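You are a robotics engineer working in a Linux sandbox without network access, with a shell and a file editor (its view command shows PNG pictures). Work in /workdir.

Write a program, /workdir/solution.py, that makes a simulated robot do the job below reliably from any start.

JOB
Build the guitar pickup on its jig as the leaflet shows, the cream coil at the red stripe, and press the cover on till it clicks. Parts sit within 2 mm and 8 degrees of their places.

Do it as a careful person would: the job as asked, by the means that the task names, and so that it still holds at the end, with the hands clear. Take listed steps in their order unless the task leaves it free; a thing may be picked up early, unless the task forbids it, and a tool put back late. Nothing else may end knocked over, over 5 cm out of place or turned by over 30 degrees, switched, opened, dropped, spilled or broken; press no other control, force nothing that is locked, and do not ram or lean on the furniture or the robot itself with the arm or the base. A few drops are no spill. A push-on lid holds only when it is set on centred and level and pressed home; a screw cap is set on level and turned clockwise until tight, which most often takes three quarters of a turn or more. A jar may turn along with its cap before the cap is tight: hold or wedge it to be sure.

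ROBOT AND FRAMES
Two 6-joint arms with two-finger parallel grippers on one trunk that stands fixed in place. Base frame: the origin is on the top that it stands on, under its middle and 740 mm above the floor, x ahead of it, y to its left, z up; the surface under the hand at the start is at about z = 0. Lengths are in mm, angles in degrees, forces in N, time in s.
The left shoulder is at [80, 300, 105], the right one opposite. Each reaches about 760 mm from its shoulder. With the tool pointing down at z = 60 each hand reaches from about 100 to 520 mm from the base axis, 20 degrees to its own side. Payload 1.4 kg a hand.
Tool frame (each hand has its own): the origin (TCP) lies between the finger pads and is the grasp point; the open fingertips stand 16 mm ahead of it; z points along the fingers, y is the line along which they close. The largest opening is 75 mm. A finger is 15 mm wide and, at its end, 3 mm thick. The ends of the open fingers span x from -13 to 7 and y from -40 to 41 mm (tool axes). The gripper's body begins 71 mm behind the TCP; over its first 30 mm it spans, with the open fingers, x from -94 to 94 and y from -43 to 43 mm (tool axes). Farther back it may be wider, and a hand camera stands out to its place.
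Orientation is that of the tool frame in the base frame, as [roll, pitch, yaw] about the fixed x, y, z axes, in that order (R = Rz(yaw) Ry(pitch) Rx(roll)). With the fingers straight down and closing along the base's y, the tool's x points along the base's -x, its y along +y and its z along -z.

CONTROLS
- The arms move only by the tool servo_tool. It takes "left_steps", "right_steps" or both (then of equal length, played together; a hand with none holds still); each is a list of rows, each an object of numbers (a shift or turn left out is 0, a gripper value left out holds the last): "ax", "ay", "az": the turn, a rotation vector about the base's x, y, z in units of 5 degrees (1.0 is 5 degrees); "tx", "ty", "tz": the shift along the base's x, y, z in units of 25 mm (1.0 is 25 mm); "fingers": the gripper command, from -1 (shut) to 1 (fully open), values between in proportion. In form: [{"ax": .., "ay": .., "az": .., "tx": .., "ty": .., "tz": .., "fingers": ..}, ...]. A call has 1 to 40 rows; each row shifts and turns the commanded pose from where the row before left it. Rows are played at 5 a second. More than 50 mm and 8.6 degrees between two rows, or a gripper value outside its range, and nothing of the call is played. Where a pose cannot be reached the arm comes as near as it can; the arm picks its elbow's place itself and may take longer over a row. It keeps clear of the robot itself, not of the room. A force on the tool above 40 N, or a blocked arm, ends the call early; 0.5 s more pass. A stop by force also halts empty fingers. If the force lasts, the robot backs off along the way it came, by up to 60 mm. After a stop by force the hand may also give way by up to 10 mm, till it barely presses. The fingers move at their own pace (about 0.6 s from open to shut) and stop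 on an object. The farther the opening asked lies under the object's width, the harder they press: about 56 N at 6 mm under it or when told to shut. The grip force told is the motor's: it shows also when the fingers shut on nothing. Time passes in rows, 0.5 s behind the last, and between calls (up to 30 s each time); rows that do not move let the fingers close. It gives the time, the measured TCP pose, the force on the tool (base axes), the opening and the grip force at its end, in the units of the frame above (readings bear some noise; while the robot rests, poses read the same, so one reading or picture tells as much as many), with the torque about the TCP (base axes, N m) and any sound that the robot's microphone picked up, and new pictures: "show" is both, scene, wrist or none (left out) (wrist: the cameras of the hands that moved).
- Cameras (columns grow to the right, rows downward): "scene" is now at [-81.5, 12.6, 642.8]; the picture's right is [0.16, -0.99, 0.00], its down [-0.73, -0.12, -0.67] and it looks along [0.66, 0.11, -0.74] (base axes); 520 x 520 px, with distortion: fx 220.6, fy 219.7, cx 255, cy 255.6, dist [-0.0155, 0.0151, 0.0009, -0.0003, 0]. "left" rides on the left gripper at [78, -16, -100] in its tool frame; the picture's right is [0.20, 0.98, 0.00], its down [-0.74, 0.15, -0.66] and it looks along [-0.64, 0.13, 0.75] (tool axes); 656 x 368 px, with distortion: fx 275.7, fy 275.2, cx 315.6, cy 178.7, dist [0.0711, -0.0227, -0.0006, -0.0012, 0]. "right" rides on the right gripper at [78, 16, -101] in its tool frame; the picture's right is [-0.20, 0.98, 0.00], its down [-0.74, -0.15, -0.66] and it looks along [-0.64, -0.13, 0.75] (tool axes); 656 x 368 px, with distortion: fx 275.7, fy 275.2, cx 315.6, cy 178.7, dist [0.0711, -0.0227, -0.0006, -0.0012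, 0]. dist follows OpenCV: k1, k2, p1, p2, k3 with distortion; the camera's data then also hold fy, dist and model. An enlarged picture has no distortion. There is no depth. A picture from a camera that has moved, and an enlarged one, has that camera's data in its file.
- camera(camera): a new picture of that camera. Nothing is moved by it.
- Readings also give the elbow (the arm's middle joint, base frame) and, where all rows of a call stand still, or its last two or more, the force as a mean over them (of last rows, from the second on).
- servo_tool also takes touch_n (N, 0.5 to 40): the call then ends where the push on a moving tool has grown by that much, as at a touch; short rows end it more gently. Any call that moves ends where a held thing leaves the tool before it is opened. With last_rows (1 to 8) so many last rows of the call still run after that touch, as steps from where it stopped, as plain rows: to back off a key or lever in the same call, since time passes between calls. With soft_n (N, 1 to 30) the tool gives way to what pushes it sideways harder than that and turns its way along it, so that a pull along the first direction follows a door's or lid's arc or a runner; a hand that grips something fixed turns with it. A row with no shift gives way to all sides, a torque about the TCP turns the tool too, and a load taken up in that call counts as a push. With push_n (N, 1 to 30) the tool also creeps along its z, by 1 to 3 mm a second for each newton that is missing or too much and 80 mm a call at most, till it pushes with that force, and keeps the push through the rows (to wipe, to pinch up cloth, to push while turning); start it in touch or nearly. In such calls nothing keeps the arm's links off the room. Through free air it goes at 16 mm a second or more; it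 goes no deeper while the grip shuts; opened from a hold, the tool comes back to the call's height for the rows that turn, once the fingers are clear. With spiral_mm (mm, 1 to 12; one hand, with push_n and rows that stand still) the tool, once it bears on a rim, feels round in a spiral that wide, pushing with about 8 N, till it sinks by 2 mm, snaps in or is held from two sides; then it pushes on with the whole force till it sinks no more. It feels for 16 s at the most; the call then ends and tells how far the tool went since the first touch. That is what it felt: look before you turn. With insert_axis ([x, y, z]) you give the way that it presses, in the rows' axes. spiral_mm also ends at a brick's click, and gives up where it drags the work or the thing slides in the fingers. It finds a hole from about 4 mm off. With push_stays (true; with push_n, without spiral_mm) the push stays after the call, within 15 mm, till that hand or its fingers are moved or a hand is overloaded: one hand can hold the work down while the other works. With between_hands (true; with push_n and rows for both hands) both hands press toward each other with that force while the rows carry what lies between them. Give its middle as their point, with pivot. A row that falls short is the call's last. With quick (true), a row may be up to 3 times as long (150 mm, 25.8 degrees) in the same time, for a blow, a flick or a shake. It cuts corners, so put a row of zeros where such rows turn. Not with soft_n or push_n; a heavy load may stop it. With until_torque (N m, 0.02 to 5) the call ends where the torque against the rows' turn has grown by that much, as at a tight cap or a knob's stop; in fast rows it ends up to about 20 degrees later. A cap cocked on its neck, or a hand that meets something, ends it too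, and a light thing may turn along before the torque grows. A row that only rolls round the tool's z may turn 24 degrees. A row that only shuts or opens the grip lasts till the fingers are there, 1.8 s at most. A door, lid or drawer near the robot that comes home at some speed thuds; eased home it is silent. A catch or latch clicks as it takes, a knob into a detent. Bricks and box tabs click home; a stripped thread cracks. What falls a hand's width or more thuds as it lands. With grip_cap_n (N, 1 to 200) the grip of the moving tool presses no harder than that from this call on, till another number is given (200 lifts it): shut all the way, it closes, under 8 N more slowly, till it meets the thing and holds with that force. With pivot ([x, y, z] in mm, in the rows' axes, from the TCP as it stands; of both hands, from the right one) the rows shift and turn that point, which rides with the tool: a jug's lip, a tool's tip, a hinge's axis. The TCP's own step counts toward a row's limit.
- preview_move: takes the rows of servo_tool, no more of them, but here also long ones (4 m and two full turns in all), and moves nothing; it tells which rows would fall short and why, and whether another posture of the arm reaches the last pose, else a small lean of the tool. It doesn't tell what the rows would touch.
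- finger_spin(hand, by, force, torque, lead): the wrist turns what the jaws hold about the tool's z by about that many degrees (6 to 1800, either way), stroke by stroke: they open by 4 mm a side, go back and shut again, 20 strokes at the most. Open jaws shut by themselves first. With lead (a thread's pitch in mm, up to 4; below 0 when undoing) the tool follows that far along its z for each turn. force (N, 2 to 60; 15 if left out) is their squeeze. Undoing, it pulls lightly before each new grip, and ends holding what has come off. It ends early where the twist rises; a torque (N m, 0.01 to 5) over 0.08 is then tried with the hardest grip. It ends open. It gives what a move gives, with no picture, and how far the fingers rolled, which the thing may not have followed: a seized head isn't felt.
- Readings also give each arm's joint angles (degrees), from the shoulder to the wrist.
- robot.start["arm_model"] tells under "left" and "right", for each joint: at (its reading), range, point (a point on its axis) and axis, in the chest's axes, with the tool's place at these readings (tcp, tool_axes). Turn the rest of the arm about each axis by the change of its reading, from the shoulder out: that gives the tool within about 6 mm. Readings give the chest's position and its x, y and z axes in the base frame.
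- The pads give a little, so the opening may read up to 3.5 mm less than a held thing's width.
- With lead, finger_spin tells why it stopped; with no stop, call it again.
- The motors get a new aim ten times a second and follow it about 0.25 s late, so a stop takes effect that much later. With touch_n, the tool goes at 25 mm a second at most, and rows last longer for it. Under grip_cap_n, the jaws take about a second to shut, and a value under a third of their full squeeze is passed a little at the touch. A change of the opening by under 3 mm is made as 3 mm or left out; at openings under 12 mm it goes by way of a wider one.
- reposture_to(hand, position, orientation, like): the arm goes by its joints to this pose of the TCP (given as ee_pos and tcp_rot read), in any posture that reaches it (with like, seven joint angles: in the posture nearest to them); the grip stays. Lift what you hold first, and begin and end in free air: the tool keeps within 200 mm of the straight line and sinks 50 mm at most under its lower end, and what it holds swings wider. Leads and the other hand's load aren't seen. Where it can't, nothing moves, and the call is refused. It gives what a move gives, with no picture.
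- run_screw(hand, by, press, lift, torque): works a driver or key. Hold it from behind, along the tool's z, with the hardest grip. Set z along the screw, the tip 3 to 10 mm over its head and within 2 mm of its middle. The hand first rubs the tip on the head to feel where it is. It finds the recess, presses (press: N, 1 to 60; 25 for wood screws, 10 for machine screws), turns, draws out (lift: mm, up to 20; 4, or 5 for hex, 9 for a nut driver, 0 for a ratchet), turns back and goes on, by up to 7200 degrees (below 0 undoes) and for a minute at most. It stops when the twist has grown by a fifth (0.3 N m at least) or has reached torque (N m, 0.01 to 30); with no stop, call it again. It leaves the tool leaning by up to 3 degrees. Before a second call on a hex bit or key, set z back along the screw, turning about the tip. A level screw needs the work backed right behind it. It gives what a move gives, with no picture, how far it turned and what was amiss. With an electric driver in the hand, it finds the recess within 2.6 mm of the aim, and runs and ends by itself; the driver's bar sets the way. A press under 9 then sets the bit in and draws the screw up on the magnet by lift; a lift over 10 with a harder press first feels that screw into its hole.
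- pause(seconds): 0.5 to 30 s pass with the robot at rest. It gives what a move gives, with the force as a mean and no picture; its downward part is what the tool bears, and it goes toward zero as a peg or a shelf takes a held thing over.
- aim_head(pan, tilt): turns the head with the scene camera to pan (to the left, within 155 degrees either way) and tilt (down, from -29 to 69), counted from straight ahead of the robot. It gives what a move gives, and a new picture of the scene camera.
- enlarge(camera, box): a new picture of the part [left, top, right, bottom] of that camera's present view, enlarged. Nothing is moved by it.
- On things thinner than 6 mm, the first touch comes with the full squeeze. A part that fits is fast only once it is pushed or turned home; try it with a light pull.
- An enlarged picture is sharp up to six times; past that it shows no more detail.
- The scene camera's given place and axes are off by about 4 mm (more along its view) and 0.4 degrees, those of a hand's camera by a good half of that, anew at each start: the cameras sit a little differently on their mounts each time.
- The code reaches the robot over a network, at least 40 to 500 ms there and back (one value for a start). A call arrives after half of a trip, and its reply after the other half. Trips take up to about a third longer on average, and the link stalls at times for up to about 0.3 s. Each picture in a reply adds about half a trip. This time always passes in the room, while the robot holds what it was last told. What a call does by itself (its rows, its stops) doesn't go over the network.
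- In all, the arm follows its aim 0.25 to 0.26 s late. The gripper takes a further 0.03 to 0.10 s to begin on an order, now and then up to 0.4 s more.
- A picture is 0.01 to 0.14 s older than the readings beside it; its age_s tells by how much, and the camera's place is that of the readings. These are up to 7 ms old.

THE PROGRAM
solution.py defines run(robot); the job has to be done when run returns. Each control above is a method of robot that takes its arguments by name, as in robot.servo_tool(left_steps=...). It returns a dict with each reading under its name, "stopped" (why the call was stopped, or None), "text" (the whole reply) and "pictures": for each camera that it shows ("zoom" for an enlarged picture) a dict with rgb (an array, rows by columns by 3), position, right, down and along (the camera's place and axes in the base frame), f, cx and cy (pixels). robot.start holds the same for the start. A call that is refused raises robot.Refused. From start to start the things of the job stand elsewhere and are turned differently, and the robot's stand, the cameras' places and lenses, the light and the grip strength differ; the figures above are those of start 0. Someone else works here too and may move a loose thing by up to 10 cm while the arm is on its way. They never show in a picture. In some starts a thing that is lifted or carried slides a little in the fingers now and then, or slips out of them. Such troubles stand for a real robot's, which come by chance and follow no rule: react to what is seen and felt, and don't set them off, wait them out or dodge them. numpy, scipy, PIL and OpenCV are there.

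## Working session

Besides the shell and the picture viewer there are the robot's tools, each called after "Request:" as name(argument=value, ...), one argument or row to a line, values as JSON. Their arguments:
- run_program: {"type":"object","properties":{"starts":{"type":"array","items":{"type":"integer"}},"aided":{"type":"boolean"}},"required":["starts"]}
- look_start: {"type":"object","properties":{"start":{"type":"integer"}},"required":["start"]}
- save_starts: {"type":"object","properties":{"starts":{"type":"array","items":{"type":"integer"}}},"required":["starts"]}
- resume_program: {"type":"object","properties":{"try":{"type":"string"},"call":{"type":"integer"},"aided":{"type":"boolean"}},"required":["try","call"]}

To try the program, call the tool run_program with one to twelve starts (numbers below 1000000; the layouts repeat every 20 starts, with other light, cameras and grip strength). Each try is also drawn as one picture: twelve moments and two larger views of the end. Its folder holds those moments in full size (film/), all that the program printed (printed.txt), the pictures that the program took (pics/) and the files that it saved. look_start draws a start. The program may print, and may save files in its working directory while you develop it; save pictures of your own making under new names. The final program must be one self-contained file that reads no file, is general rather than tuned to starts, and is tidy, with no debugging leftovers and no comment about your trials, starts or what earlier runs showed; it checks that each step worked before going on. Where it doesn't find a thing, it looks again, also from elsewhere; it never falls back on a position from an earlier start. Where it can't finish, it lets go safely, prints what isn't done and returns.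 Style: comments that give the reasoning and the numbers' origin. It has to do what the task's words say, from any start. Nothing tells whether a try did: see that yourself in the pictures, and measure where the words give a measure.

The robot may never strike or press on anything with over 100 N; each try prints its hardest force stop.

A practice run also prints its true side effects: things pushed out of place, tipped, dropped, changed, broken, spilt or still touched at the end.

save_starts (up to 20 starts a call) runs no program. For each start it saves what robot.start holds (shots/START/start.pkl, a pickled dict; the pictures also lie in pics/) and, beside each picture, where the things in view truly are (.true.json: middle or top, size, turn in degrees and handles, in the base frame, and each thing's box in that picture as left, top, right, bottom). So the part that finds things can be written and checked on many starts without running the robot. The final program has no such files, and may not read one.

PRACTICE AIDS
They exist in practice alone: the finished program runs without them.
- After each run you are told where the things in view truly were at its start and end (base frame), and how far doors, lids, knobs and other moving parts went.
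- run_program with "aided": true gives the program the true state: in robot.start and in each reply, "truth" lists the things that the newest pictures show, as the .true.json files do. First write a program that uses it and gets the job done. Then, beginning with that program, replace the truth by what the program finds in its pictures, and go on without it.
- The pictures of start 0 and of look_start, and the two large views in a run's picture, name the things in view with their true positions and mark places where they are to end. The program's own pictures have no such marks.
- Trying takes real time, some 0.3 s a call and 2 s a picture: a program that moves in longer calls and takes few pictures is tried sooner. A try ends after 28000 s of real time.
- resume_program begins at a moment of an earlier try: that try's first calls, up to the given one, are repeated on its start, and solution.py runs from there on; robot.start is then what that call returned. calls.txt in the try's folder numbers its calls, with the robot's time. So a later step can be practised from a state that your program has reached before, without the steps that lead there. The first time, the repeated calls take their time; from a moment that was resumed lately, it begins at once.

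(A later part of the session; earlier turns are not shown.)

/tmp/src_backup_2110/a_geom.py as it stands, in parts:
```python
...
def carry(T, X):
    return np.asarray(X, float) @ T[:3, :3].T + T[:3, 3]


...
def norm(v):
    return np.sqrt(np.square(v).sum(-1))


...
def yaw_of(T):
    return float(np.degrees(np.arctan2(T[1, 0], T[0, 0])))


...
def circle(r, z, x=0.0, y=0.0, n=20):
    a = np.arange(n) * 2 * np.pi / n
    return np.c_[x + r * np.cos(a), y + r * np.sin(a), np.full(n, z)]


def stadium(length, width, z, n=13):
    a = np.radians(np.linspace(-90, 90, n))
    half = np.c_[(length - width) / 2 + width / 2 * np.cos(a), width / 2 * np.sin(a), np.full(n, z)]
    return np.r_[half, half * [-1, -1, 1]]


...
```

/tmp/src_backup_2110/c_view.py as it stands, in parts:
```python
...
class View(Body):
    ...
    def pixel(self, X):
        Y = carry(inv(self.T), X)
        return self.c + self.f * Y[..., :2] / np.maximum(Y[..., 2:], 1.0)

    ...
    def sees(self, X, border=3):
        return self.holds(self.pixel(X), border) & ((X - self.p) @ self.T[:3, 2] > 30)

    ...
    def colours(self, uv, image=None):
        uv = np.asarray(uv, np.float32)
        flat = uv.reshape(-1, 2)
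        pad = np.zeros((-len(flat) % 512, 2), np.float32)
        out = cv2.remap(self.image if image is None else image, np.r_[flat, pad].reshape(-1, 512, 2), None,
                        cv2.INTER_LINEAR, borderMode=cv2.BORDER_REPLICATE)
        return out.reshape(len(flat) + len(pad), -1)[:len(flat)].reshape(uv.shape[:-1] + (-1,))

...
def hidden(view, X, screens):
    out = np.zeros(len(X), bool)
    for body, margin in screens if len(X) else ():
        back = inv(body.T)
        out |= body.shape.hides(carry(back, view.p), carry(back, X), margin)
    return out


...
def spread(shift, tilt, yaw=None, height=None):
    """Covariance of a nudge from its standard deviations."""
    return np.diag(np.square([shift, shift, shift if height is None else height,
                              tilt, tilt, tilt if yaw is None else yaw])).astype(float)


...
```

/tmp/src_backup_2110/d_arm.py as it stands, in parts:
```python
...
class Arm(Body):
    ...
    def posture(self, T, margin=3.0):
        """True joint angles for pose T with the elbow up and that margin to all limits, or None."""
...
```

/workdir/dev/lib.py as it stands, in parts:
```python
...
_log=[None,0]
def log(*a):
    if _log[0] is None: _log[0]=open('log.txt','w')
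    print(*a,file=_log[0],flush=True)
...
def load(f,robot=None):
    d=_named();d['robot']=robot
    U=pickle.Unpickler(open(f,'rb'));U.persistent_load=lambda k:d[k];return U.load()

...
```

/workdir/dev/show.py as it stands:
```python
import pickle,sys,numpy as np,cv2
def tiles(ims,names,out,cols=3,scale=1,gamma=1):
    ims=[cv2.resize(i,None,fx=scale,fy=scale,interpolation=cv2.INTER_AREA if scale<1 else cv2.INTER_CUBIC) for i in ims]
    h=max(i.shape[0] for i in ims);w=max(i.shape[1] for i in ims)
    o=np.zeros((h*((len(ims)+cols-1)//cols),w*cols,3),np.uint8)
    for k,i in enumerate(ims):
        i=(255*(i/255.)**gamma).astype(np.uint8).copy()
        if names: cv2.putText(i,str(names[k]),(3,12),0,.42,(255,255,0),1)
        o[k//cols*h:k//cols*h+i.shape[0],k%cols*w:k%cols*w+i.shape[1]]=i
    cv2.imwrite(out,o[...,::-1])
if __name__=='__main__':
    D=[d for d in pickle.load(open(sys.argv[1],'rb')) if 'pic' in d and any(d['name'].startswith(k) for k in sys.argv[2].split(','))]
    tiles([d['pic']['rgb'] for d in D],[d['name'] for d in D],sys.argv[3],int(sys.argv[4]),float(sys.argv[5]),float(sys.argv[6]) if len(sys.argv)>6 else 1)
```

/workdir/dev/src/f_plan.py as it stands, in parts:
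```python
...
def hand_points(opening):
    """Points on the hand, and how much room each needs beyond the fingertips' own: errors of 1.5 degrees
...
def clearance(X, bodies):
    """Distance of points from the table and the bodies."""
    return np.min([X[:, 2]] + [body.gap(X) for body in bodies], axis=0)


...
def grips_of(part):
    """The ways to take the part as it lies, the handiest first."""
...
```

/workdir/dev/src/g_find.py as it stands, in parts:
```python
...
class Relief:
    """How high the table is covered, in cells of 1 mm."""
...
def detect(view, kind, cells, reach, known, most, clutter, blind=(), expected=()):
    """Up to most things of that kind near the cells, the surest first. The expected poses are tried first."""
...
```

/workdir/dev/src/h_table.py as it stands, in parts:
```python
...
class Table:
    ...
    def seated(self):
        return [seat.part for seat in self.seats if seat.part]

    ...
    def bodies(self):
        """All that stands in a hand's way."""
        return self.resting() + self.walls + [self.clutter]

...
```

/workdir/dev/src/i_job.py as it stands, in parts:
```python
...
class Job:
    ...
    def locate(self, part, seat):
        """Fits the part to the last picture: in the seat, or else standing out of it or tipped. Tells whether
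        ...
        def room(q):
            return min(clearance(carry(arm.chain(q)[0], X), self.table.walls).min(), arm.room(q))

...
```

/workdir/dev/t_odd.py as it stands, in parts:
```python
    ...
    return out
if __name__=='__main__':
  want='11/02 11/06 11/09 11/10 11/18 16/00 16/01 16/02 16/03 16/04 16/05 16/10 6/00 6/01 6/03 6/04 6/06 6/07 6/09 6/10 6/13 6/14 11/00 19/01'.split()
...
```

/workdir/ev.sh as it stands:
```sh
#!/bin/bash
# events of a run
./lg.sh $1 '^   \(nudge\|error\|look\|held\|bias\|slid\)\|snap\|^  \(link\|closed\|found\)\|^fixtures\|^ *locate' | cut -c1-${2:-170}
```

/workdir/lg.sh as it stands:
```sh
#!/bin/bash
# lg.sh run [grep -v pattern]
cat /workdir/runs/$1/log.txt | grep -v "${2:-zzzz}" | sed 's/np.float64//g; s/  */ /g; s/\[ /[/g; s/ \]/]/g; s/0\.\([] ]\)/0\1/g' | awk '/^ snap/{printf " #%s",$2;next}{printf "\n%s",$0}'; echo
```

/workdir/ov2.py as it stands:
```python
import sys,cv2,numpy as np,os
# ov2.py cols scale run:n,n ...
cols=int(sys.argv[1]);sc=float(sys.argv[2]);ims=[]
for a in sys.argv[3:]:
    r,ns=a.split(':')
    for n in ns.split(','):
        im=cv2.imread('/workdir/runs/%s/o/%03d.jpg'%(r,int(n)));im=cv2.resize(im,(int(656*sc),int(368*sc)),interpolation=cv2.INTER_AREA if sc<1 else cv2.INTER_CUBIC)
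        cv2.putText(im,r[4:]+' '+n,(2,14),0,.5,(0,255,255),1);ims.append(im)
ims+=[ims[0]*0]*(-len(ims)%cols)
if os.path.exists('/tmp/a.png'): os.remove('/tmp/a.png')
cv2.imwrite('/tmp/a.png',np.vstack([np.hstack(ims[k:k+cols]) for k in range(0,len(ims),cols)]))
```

```bash
cd /workdir; python3 - <<'E'
import re,glob,collections
import numpy as np
sl=[];rel=[];links=[]
for f in sorted(glob.glob('runs/0[23]*_start*/log.txt')):
    if f<'runs/029': continue
    seat=0;prev='';s='';lk=''
    for l in open(f):
        m=re.match(r'== (\d+) .* try (\d+)',l)
        if m: seat=int(m.group(1));prev=''
        if 'slid?' in l: s=l
        if l.startswith('   held'): h=l
        if l.startswith('   SLID'): sl.append('%s %d %s <- %s | link %s'%(f[5:16],seat,re.sub(' +',' ',s.strip()[6:]),h.split(']')[1].strip(),lk))
        if l.startswith('  link'):
            lk=re.sub(' +',' ',l.strip()[5:])
            if 6<=seat<18: links.append([float(x) for x in re.findall(r'-?[\d.]+',lk)])
        if l.startswith('  PLACED') and prev and 6<=seat<18:
            m=re.search(r'error \[(.*)\] h ([-\d.]+)',prev)
            rel.append((float(m.group(2)),float(l.split()[-1]),f[5:16],seat));prev=''
        if 'error' in l: prev=l
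print('\n'.join(sl))
print(len(rel),np.percentile([r[0] for r in rel],[0,5,25,50,75,90,95,100]));print(np.percentile([r[1] for r in rel],[0,2,5,10,25,50,75,100]))
print([r for r in rel if r[0]>13.3 or r[1]<.5])
L=np.array(links);print(L.mean(0).round(2),L.std(0).round(2),np.abs(L).max(0),np.percentile(L[:,6],[0,5,10,50]))
E
./ev.sh 032_start10 120 | awk '/SEARCH 16/,/== 12 /' | grep -v '^SEARCH\|\[\]$' | head -30; ./lg.sh 032_start3 | awk '/== 17 .* try 0/,/== 17 .* try 3/' | grep 'revised\|closed'
```

```text
030_start16 1 [-0.01 -0.46 -0.57 -1.49 -1.45 -0.2 ] 0.8 102 <- 0.65 97 | link [-0.47 0.04 -0.92 -0.09 -0.54 0.12] 0.87
030_start16 1 [ 0.48 0.22 -0.1 1.56 2.09 0.19] 0.81 93 <- 0.6 93 | link [-0.47 0.04 -0.92 -0.09 -0.54 0.12] 0.87
030_start19 6 [ 2.08 -0.17 -0.13 1.15 14.54 -0.45] 0.81 37 <- 0.44 33 | link [-0.94 0.6 1.91 -1.29 -1.42 0.24] 0.89
030_start3/ 0 [ 0.09 -0.06 1.8 -0.21 -1.42 0.04] 0.73 254 <- 0.56 256 | link [ 0.53 -0.14 -0.42 0.98 0.13 0.09] 0.75
030_start8/ 13 [-0.17 -0.07 0.87 -0.13 2.15 0.01] 0.75 9 <- 0.48 11 | link [ 0.12 0.19 0.91 -0. 0.03 0.44] 0.7
031_start2/ 8 [ 0.85 -0.22 -1.58 0.58 -1.04 -0.02] 0.69 28 <- 0.49 28 | link [ 0.05 0.52 -0.39 -0.14 0.22 -0.12] 0.64
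031_start2/ 9 [-0.47 0.38 3.28 -1.96 10.83 0.35] 0.64 25 <- 0.39 25 | link [ 0.02 -0.45 0.29 0.07 -0.06 0.01] 0.56
031_start2/ 9 [-0.98 -0.03 -1.87 0.51 -6.4 -0.03] 0.75 20 <- 0.43 25 | link [ 0.02 -0.45 0.29 0.07 -0.06 0.01] 0.56
031_start2/ 9 [-0.15 0.07 0.88 0.52 2.7 -0.02] 0.92 6 <- 0.63 7 | link [-0.92 -0.1 -0.43 -0.1 0.32 -0.08] 0.8
032_start10 4 [ 0.64 -0.05 2.22 0.98 -0.12 0.34] 0.79 233 <- 0.53 231 | link [-0.62 -0.2 0.19 -1.52 -0.61 0.08] 0.89
032_start16 1 [-0.01 -0.5 -0.96 -1.33 -2.13 0. ] 0.83 102 <- 0.69 100 | link [ 0.25 0.02 -0.66 -0.07 -0.4 0.16] 0.87
032_start16 1 [ 0.96 -0.02 -0.51 -0.6 3.42 -0.58] 0.69 103 <- 0.58 102 | link [ 0.25 0.02 -0.66 -0.07 -0.4 0.16] 0.87
032_start16 8 [-0.34 0.18 0.62 -0.56 0.64 -0.02] 0.88 26 <- 0.67 25 | link [ 0.12 -0.06 -0.38 0.06 -0.79 0.53] 0.85
032_start16 10 [-0.42 0.06 0.07 0.22 3.19 0.35] 0.88 14 <- 0.28 14 | link [ 0.19 -0.21 0.29 -0.81 -0.33 0.6 ] 0.36
032_start16 14 [-0.86 -0.02 -0.91 0.46 -6.87 0.03] 0.62 29 <- 0.18 31 | link [ 0.95 0.16 0.91 -0.14 0.57 0.21] 0.28
032_start17 1 [-0.19 -0.37 0.49 -1.33 0.08 -0.21] 0.87 102 <- 0.7 100 | link [-1.13 -0.01 1.03 -0.07 -0.59 -0.06] 0.89
032_start17 1 [-0.09 0.3 0.06 1.38 -0.22 0.22] 0.85 86 <- 0.63 92 | link [-1.13 -0.01 1.03 -0.07 -0.59 -0.06] 0.89
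032_start19 17 [-0.29 0.2 0.46 -0.22 -0.47 0.3 ] 0.86 23 <- 0.57 24 | link [ 0.06 -0.45 0.48 -0.41 -0.6 -0.31] 0.71
032_start2/ 10 [ 1.49 -0.03 0.97 0.36 11.82 -0.06] 0.54 28 <- 0.25 23 | link [-0.19 -0.88 0.48 0.18 -1.08 -0.47] 0.45
032_start2/ 10 [-2.98 0.4 1.75 -1.37 -9.64 0.02] 0.65 22 <- 0.22 28 | link [-0.19 -0.88 0.48 0.18 -1.08 -0.47] 0.45
032_start3/ 12 [ 0.53 -0.19 -0.71 0.97 0.12 0.11] 0.9 24 <- 0.64 24 | link [0.85 0.14 1.18 0.14 0.79 0.54] 0.86
132 [10.7   11.    11.8   12.65  13.1   13.4   13.645 15.3  ]
[0.33   0.4624 0.55   0.58   0.62   0.705  0.79   0.97  ]
[(13.8, 0.56, '030_start1/', 6), (13.4, 0.64, '030_start1/', 8), (13.6, 0.6, '030_start1/', 9), (13.4, 0.82, '030_start1/', 17), (14.6, 0.4, '031_start16', 10), (13.6, 0.78, '031_start19', 12), (15.3, 0.45, '031_start2/', 9), (13.5, 0.8, '032_start10', 15), (15.0, 0.77, '032_start16', 10), (12.6, 0.47, '032_start17', 7), (13.7, 0.64, '032_start17', 11), (13.4, 0.49, '032_start17', 13), (13.5, 0.68, '032_start19', 6), (13.5, 0.59, '032_start19', 7), (13.8, 0.64, '032_start19', 8), (13.9, 0.72, '032_start2/', 7), (13.4, 0.33, '032_start2/', 10)]
[ 0.06  0.11  0.21  0.14 -0.03 -0.36  0.78] [0.78 0.24 0.76 2.58 0.8  4.19 0.2 ] [ 3.05  1.05  1.93 30.15  2.33 49.23  0.97] [0.     0.3355 0.637  0.845 ]
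SWEEP [205.15 -525.76 15.] [('gold', array([198.29, -618.34, 9.]), (0.6))]
SWEEP [405.15 -525.76 15.] [('silver', array([393.47, -594.56, 2.39]), (0.45))]
grip pole [393.47 -594.56 2.39] [-0 1. 0] True right cost 4.2 4.76 11.76 tool [-0.24 0.97 -0 0.56 0.13 -0.82]
TROUBLE the fingers have not closed on the part call 620
== 11 silver pole try 2 call 620 t 907.8 cpu 126
MAP co 0.74 pog0.81 pog0.79 pog0.76 pog0.69 pog0.64 pog0.52
FOLDED [-23, 17]
FOLDED [-28, 6, 59]
FOLDED [2, 44]
MAP co 0.74 pog0.80 pog0.79 pog0.76 pog0.69 pog0.64 pos0.54 pog0.52
grip pole [390.17 -429.59 9.] [-0 0 1.] True right cost 0.0 4.76 11.76 tool [0.71 0.71 -0 -0 0 -1.]
 revised True [-0.36 -0.06 -0.01 -0.01 0.01 -0.04] [('silver', (0.48), np.float32(0.15))]
 PLACED [-0.01 0.07 0.17 -0.23 -0.02 -0] 0.62
 filling 0.15 0.17 0.64
== 12 gold pole try 0 call 738 t 1086.4 cpu 159
 revised True [-0.7 0.63 0.01 -0.01 0 -3.91] [('gold', (0.58), np.float32(0.88))] #262
 revised True [-0.15 -7.89 6.61 -89.99 0.43 0.13] [('gold', (0.6), np.float32(0.88)), ('gold', (0.56), np.float32(0.97))] #265
 revised False [0 0 0 0 0 0] [('gold', (0.54), np.float32(0.97))] #268
 closed 0.0 4.76
TROUBLE the fingers have not closed on the part call 580
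```

```bash
cd /workdir; python3 ov2.py 2 1.0 032_start17:$(./lg.sh 032_start17 | awk '/== 17 .* try 0/,/== 17 .* try 1/' | grep -o '#[0-9]*' | tr -d '#' | paste -sd,) 032_start3:265; cat > /tmp/p17.py <<'E'
import sys; sys.path.insert(0,'/workdir/dev')
import os;os.environ['NOSNAP']='1'
from lib import *
import lib
lib._log[0]=open('/dev/null','w')
job=load('runs/032_start17/s17_1.pkl');tb=job.table
part=[p for p in tb.loose if p.kind is POLE][0];print(part.T,tb.fixtures[1].p,yaw_of(tb.fixtures[1].T))
arm=job.arms[1];out=[]
for g in grips_of(part):
    T=part.T@g.link;X,need=hand_points(g.opening);c=(clearance(carry(T,X),tb.bodies())-need).min();q=arm.posture(T)
    if q is not None: out.append((min(c,arm.room(q)/5),c,arm.room(q),g.cost,g.width,T[:3,1].round(2),T[:3,2].round(2),q.round()))
for o in sorted(out,key=lambda o:-o[0])[:8]: print(*[np.round(x,1) if np.isscalar(x) else x for x in o])
print(len(out),len(grips_of(part)))
E
python3 /tmp/p17.py
```

```text
[[  -0.01   -0.      1.    166.7 ]
 [   1.      0.      0.01 -369.21]
 [  -0.      1.      0.      2.39]
 [   0.      0.      0.      1.  ]] [ 260.39 -274.36    0.  ] -89.82074413821303
-2.1 -2.1 -4.1 4.2 18.0 [1.   0.01 0.  ] [ 0.   -0.28 -0.96] [-32. -35. 152.  54. 103.  56.]
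-2.1 -2.1 -4.1 5.0 18.0 [1.   0.01 0.  ] [ 0.   -0.28 -0.96] [-32. -35. 152.  54. 103.  56.]
-2.1 -2.1 -9.4 3.2 4.8 [-0.01  1.   -0.  ] [-0.28 -0.   -0.96] [-20.  -3. 138.  60.  95. -19.]
-2.1 -2.1 -9.4 4.0 4.8 [-0.01  1.   -0.  ] [-0.28 -0.   -0.96] [-20.  -3. 138.  60.  95. -19.]
-2.3 -2.3 -7.8 2.2 4.8 [-0.01  1.   -0.  ] [-0.28 -0.   -0.96] [-19.  -2. 138.  60.  95. -19.]
-2.3 -2.3 -7.8 3.0 4.8 [-0.01  1.   -0.  ] [-0.28 -0.   -0.96] [-19.  -2. 138.  60.  95. -19.]
-2.3 -2.3 1.7 4.3 18.0 [1.   0.01 0.  ] [ 0.   -0.14 -0.99] [-41. -29. 150.  54.  96.  49.]
-2.3 -2.3 1.7 3.6 18.0 [1.   0.01 0.  ] [ 0.   -0.14 -0.99] [-41. -29. 150.  54.  96.  49.]
272 384
```

View /tmp/a.png

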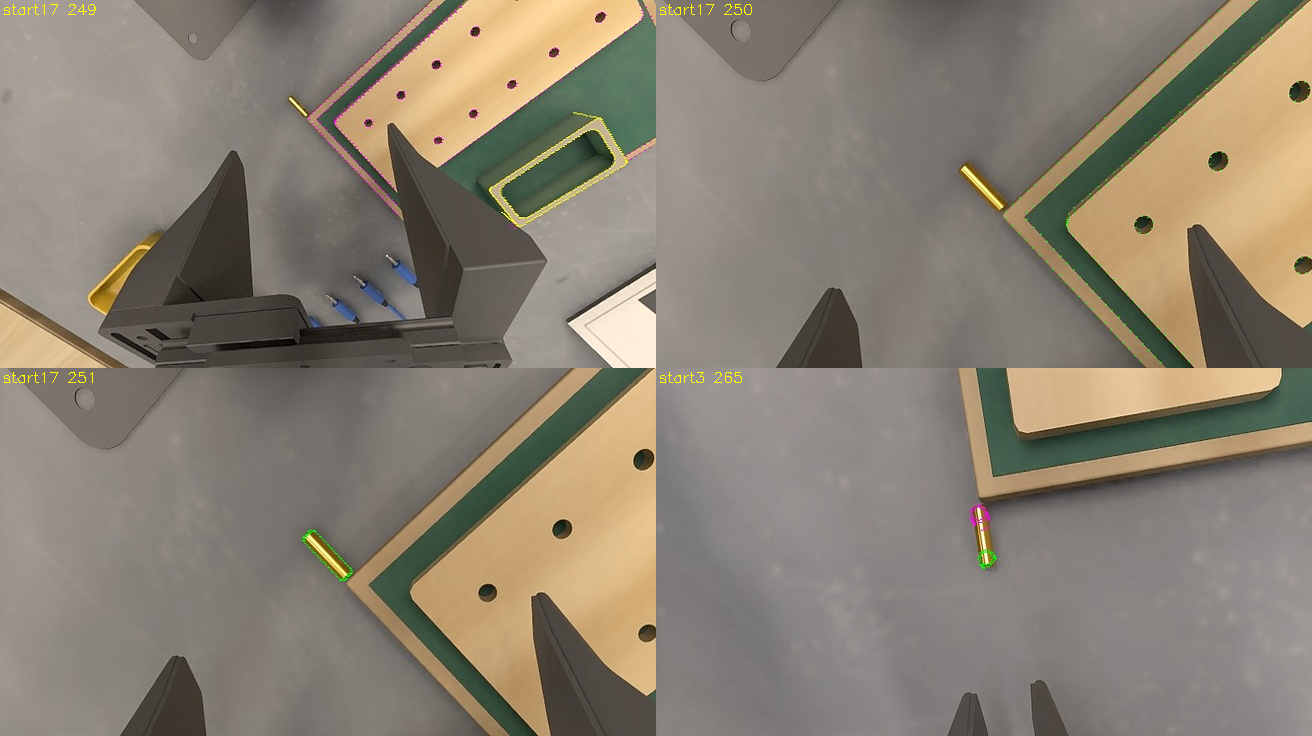

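```bash
cd /workdir; cat > dev/t_placed.py <<'E'
import sys; sys.path.insert(0,'/workdir/dev')
import os;os.environ['NOSNAP']='1'
from lib import *
import lib
from multiprocessing import Pool
def one(f):
    lib._log[0]=open('/dev/null','w')
    job,arm,part,seat=load(f)
    if part.kind is not POLE: return
    tb=job.table;view=job.view;t=time.time()
    ok=job.locate(part,seat);sh=Fit({part:spread(.15,.7,1,.8)},[(view,part,[s for s in job.screens if s[0] is not part])],(5,4,3,2.5,2)).share[part]
    part.T=seat.T
    known=tb.fixtures+tb.seated()+[part]
    tb.clutter=Relief()
    s=detect(view,POLE,[seat.T[:3,3]+11*EZ],22,known,1,tb.clutter,arm.fingers+[arm.palm])
    return f[5:-11],tb.seats.index(seat),ok,round(sh,2),[(round(float(p.sure),2),p.colour,(p.p-seat.T[:3,3]).round().tolist(),round(float(p.T[2,2]),1)) for p in s],round(time.time()-t,1)
if __name__=='__main__':
    with Pool(2) as P: R=[r for r in P.map(one,sorted(glob.glob('runs/03[12]*/o/*placed.pkl'))) if r]
    print(len(R),np.mean([r[-1] for r in R]))
    for r in R:
        if r[3]<.5 or r[4] and r[4][0][0]>.42 or not r[2]: print(*r)
E
python3 dev/t_placed.py
```

```text
96 0.55625
031_start16/o/273 10 True 0.3 [(0.47, 'silver', [4.0, -4.0, 17.0], 1.0)] 0.6
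031_start2/o/174 9 False 0.45 [] 0.6
032_start17/o/117 7 True 0.47 [] 0.6
032_start17/o/204 13 True 0.49 [] 0.4
032_start2/o/184 10 True 0.33 [(0.46, 'silver', [5.0, 0.0, 11.0], 0.0)] 0.6
032_start2/o/198 11 True 0.68 [(0.51, 'silver', [7.0, 9.0, 11.0], -0.0)] 0.8
032_start2/o/256 15 True 0.88 [(0.51, 'silver', [-12.0, -11.0, 11.0], 0.0)] 0.7
032_start2/o/285 17 True 0.78 [(0.52, 'silver', [-12.0, 9.0, 12.0], 0.0)] 0.7
032_start3/o/112 6 True 0.63 [(0.44, 'silver', [23.0, 9.0, 17.0], 1.0)] 0.4
```

```bash
cd /workdir; cat > /tmp/t.py <<'E'
import sys; sys.path.insert(0,'/workdir/dev')
import os;os.environ['NOSNAP']='1'
from lib import *
import lib
lib._log[0]=open('/dev/null','w')
ims=[];out=[]
for f in sorted(glob.glob('runs/03[12]*/o/*placed.pkl')):
    job,arm,part,seat=load(f)
    if part.kind is not POLE: continue
    v=job.view;coil=seat.parent.part
    X=carry(seat.T,circle(5.3,7.92,n=24));L=carry(inv(coil.T),X)
    ok=(norm(np.abs(L[:,:2])-[20,0])>2.2)&v.sees(X)&~hidden(v,X,[s for s in job.screens if s[0].carrier is not None])
    F=carry(coil.T,stadium(60,11.5,5.52));c=v.colours(v.pixel(X[ok]));ref=np.median(c,axis=0)
    d=np.abs(np.log((c+15)/(ref+15))).max(1)
    val=np.sort(d)[-2]
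    out.append((val,f[5:-11],job.table.seats.index(seat),ok.sum()))
    u=v.pixel(seat.T[:3,3]+8*EZ).astype(int);im=np.pad(v.rgb,((70,70),(70,70),(0,0)))[u[1]:u[1]+140,u[0]:u[0]+140].copy()
    cv2.putText(im,'%.2f'%val,(2,14),0,.5,(0,255,0));ims.append((val,im))
out.sort(reverse=True);ims.sort(key=lambda a:-a[0])
for o in out[:14]: print(o)
print(np.percentile([o[0] for o in out],[25,50,75,90]))
I=[i for _,i in ims[:20]];cv2.imwrite('/tmp/a.png',np.vstack([np.hstack(I[k:k+10]) for k in (0,10)])[...,::-1])
E
python3 /tmp/t.py
```

```text
(np.float32(0.861117), '031_start16/o/273', 10, np.int64(21))
(np.float32(0.84617376), '032_start19/o/284', 17, np.int64(21))
(np.float32(0.68710035), '032_start2/o/273', 16, np.int64(21))
(np.float32(0.59928447), '032_start2/o/184', 10, np.int64(21))
(np.float32(0.28594825), '032_start3/o/197', 12, np.int64(21))
(np.float32(0.2293075), '032_start2/o/256', 15, np.int64(24))
(np.float32(0.17999086), '032_start2/o/198', 11, np.int64(21))
(np.float32(0.17538606), '032_start2/o/285', 17, np.int64(21))
(np.float32(0.1652039), '032_start16/o/270', 14, np.int64(24))
(np.float32(0.14300609), '032_start2/o/229', 13, np.int64(21))
(np.float32(0.12084181), '031_start2/o/174', 9, np.int64(24))
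(np.float32(0.11459408), '032_start2/o/215', 12, np.int64(21))
(np.float32(0.11257296), '032_start19/o/209', 12, np.int64(21))
(np.float32(0.11121453), '032_start2/o/244', 14, np.int64(24))
[0.04 0.06 0.08 0.13]
```

View /tmp/a.png

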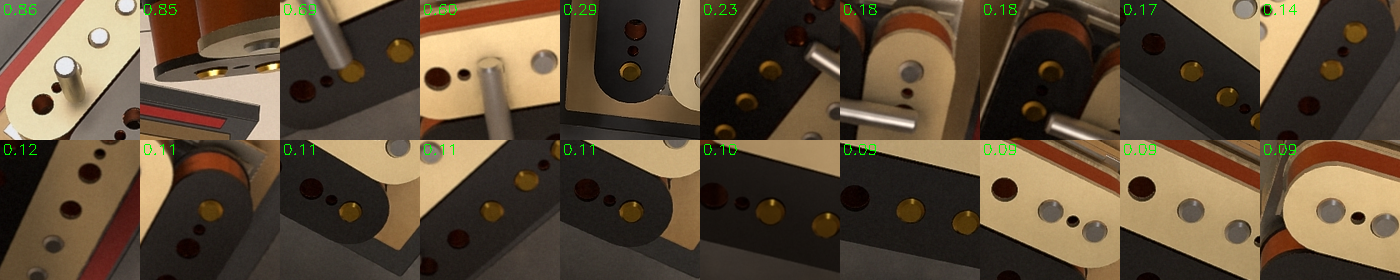

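```bash
cd /workdir; for r in 030_start1 030_start8 032_start10 032_start16 032_start19 032_start2; do echo $r; ./lg.sh $r | tail -7 | cut -c1-140 | grep -v 'held\|^$'; tail -12 runs/$r/calls.txt | cut -c1-150 | grep -v enlarge | tail -7; done 2>&1 | head -90
```

```text
030_start1
left_moment: [0.01, 0.04, 0.0]
left_grip_width: 75.1
left_finger_force: 0.1
left_joint angles: [-73.9, -1.1, 0.0, 100.5, 78.4, 90.0, -1.3]
left_elbow: [63
TROUBLE the arm has not followed call 626
END [] 843.0 cpu 125 MB 419
620 827.8 s servo_tool
621 829.2 s servo_tool
623 831.7 s servo_tool
624 833.8 s servo_tool
625 835.4 s servo_tool
626 836.2 s reposture_to
627 843.0 s servo_tool
030_start8
left_moment: [-0.02, 0.06, 0.0]
left_grip_width: 75.0
left_finger_force: 0.1
left_joint angles: [-74.8, 0.2, 0.0, 98.2, 81.3, 89.8, -4.2]
left_elbow: [6
TROUBLE the arm has not followed call 720
END [] 978.8 cpu 138 MB 438
714 962.7 s servo_tool
716 965.2 s servo_tool
717 967.4 s servo_tool
718 969.6 s servo_tool
719 970.9 s servo_tool
720 971.8 s reposture_to
721 978.8 s servo_tool
032_start10
 nudge [0 1.01 0 0 0 0] got [0.03 0 -0.01 0.08 0.07 0.03]
 look 200 dbias [0.07 -0.06 -0.12 -0.06 0.03 0.08] jig 0.72/99 baseplate 0.84/27 sd [0.21 0.31 0.34] #394
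 error [0.04 0.68 1.99 -2.78 0.29] h 2.1 miss 3.42
HEARD heard: snap
 nudge [0 -4.52 0 0 0 0] got [0.09 -5.32 -0.16 0.04 0.05 0.09]
END [] 1398.4 cpu 191 MB 488
943 1383.1 s servo_tool
944 1384.9 s servo_tool
946 1387.6 s servo_tool
947 1389.1 s servo_tool
948 1390.0 s reposture_to
949 1391.9 s servo_tool
950 1398.4 s servo_tool
032_start16
 nudge [0 1.12 0 0 0 0] got [0.01 0.05 -0.01 0.02 -0.08 -0.09]
 look 200 dbias [-0.06 -0.03 -0.04 -0.14 0.11 0] jig 0.77/93 baseplate 0.83/24 sd [0.24 0.26 0.35] #318
 error [0.47 0.95 2.58 -1.02 0.25] h 2.0 miss 2.77
HEARD heard: snap
 nudge [0 -4.66 0 0 0 0] got [0.11 -4.92 -0.08 -0.21 0.03 0.15]
END [] 1273.2 cpu 131 MB 471
704 1255.5 s servo_tool
706 1258.8 s servo_tool
707 1261.2 s servo_tool
708 1262.9 s servo_tool
709 1264.0 s reposture_to
710 1266.1 s servo_tool
711 1273.2 s servo_tool
032_start19
 look 200 dbias [-0.02 -0.07 -0.27 0.07 0.11 0.05] jig 0.75/87 baseplate 0.83/24 sd [0.26 0.34 0.37] #295
 error [0.44 0.86 2.75 -1.81 -0.43] h 2.3 miss 3.29
HEARD heard: snap
STOPPED stopped in row 1 (right hand): the force on the tool passed its limit at 40 N (the readings are from after the stop); the commanded 
TROUBLE stopped in row 1 (right hand): the force on the tool passed its limit at 40 N (the readings are from after the stop); the commanded 
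END [] 1158.3 cpu 115 MB 447
658 1140.9 s servo_tool
659 1142.8 s servo_tool
661 1146.2 s servo_tool
662 1148.8 s servo_tool
663 1150.0 s servo_tool
664 1151.2 s reposture_to
665 1158.3 s servo_tool
032_start2
 look 200 dbias [-0.17 0.09 -0.25 -0.07 0.02 -0] jig 0.74/89 baseplate 0.81/22 sd [0.24 0.33 0.39] #302
 error [0.47 0.69 2.17 -0.27 -0.04] h 1.8 miss 2.19
HEARD heard: snap
STOPPED stopped in row 1 (right hand): the force on the tool passed its limit at 40 N (the readings are from after the stop); the commanded 
TROUBLE stopped in row 1 (right hand): the force on the tool passed its limit at 40 N (the readings are from after the stop); the commanded 
END [] 1177.8 cpu 127 MB 445
686 1160.0 s servo_tool
688 1163.1 s servo_tool
689 1165.5 s servo_tool
690 1167.9 s servo_tool
691 1169.1 s servo_tool
692 1170.1 s reposture_to
693 1177.8 s servo_tool
```

```bash
cd /workdir; ./lg.sh 032_start10 | awk '/== 0 .* try 0/,/== 0 .* try 1/' | awk '/closed/,0' | cut -c1-150 | head -50; ./lg.sh 032_start10 | awk '/== 5 .* try 0/,/== 5 .* try 2/' | cut -c1-150 | head -70
```

```text
 closed 35.2 36.0
 look 200 dbias [-0.08 0.25 -0.29 0.31 -0.11 -0.08] coil_board 0.89/34 baseplate 0.75/249 sd [0.26 0.37 0.21] #8
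 link [-0.23 -0.23 0.28 -2.46 -0.07 0.44] 0.75
 held [0.04 -0.09 0.06 -0.42 -0.05 0.44] 0.74 250
 look 0 dbias [0.2 0.06 0.05 0.33 0.38 -0.17] jig 0.71/213 pole_board 0.86/168 cover 0.95/47 sd [0.29 0.47 0.41]
 bias left [61. 38. 58. 61. 80 -29.] [-1.01 2.32 -1.92 3.61 -0.25 -1.52] #9
 error [2.32 -0.38 0.56 1.23 1.48] h 52.9 miss 3.86
 nudge [-0.51 5.8 -2.93 1.98 -0.52 1.14] got [-0.8 6.03 -3.66 2.41 -0.6 1.18]
 error [-2.08 -0.64 0.11 -0.02 -0.31] h 20.6 miss 3.36
 nudge [0 0.88 0 0.11 -0.63 0] got [0.03 0.72 0.7 0.26 -0.59 0.02]
 error [1.79 -2.73 -0.08 -0.81 -0.18] h 11.5 miss 5.03
 held [0.06 -0.01 0.02 -0.22 0.18 0.38] 0.72 250
 look 200 dbias [-0.53 -0.2 -0.05 0.38 -0.1 -0.06] jig 0.68/167 pole_board 0.77/23 sd [0.17 0.15 0.23] #10
 error [-1.12 -6.32 -0.53 -1.25 -0.62] h 13.0 miss 9.89
 nudge [0 -0.81 0 0 0 0] got [0.02 -0.05 -0.04 0.07 -0.01 0.03]
 error [-0.84 -6.37 -0.57 -1.29 -0.63] h 13.5 miss 9.91
 nudge [0 -0.75 0 0 0 0] got [0 0.04 -0.1 0.07 -0.03 -0.09]
 error [-0.83 -6.29 -0.58 -1.3 -0.53] h 13.6 miss 9.77
 nudge [0 -0.73 0 0 0 0] got [-0 -0.69 0.05 -0.08 0.05 0.02]
 error [-1.04 -6.24 -0.56 -1.24 -0.56] h 18.9 miss 9.75
 held [0.06 -0.02 -0 -0.23 0.15 0.38] 0.71 250
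 look 200 dbias [0.03 0.02 0 0.02 0.01 0] jig 0.69/173 pole_board 0.77/67 sd [0.14 0.14 0.2] #11
 error [-0.89 -6.34 -0.53 -1.23 -0.56] h 18.7 miss 9.86
TROUBLE the part does not come over its place call 47
== 0 baseplate try 1 call 47 t 69.2 cpu 19
== 5 black coil try 0 call 259 t 353.1 cpu 41
grip bobbin [409.35 75.52 8.63] [-0 1. 0] False left cost 1.2 11.04 18.04 tool [0.99 0.14 0 0 0 -1.]
 look 0 dbias [0.05 0.37 -0.96 -0.01 -0.16 0.52] jig 0.77/191 pole_board 0.76/128 coil_board 0.91/170 baseplate 0.61/154 bobbin 0.78/322 bobbin 0.65/2
 bias left [38. 30 72. 63. 90 -43.] [-1.24 2.28 -2.49 3.71 -0.58 -1.09] #92
 look 280 dbias [-0 0.02 -0.01 0 -0.07 -0.06] coil_board 0.87/103 bobbin 0.90/246 sd [0.29 0.38 0.48] #93
 found bobbin [-0.21 -0.01 0.05 -0.02 -0.06 -0] 0.9
 error [-5.13 2.87 0.97 0.19 -1.27] h 68.9 miss 6.56
 nudge [0 6.5 0 1.39 -0.41 -1.05] got [0.25 6.68 0.14 1.49 -0.59 -1.14]
 error [2.07 1.36 0.46 -1.46 0.1] h 20.9 miss 2.75
 nudge [0 0.49 0 -0.2 0.73 0] got [-0.05 0.73 -0.07 -0.08 0.42 0]
 error [0.56 0.38 0.18 -1.14 0.05] h 16.3 miss 0.75
 look 280 dbias [-0.14 0.06 -0.23 0.15 -0.01 -0.19] coil_board 0.70/73 bobbin 0.12/248 sd [0.17 0.27 0.51] #94
TROUBLE the part is no longer there call 265
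== 5 black coil try 1 call 265 t 363.7 cpu 43
fixtures jig 0.79/224 pole_board 0.90/447 coil_board 0.82/364 [0 -0 -0.56 0.17 0.05 -0]
MAP bob0.80 co 0.75 pog0.81 pog0.80 pog0.73 pog0.68 pog0.65 pos0.63 pos0.61 pos0.61 pos0.59 pos0.56 pos0.55 pog0.49 #95
grip bobbin [416.25 23.32 8.65] [0 1. 0] False right cost 0.6 66.7 73.7 tool [-0.14 0.99 0 0.14 0.02 -0.99]
FOLDED [-5, 38]
 look 0 dbias [0.07 -0.18 -0.12 0.29 -0.29 0.02] coil_board 1.00/3 bobbin 0.81/320 sd [0.91 1.33 0.76]
 bias right [41. 46. 46. 71. 94. 36.] [0.15 0.38 -0.23 0.74 0.1 -3.66] #96
 look 280 dbias [0.03 0.11 -0.03 -0.03 0.09 -0.09] coil_board 0.97/5 bobbin 0.88/320 sd [0.65 0.79 0.5] #97
 found bobbin [-0.11 -0.13 0.03 0.05 -0.01 0.03] 0.88
 error [0.4 -3.06 0.07 -0.23 -0.67] h 75.6 miss 3.45
 nudge [0 6.69 0 0.38 0.79 0] got [0.16 6.88 0.34 1.58 1. 0.04]
 error [5.49 3.83 1.97 -0.91 -0.68] h 17.3 miss 7.44
 nudge [0 -1.24 0 0 0 0] got [-0.06 -0.32 1.14 -0.81 0 0.04]
 error [5.27 4.34 1.78 -0.69 -0.58] h 14.9 miss 7.58
 look 280 dbias [-0.06 0.27 -0.4 0.19 0.14 0.05] coil_board 0.82/42 bobbin 0.81/320 sd [0.18 0.17 0.23] #98
 error [3.65 4.49 1.91 -0.53 -0.51] h 14.7 miss 6.44
 nudge [0 -1.57 0 0 0 0] got [0.11 -0.85 0.1 0.02 -0.05 0.07]
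 error [4.68 3.96 1.91 -0.61 -0.55] h 21.0 miss 6.81
 nudge [0 -0.78 0 0 0 0] got [-0.06 0.12 -0.39 0.19 0.07 0.03]
 error [3.85 4.13 1.96 -0.57 -0.46] h 21.7 miss 6.28
TROUBLE the hand does not come over the part call 294
== 5 black coil try 2 call 294 t 401.6 cpu 53
```

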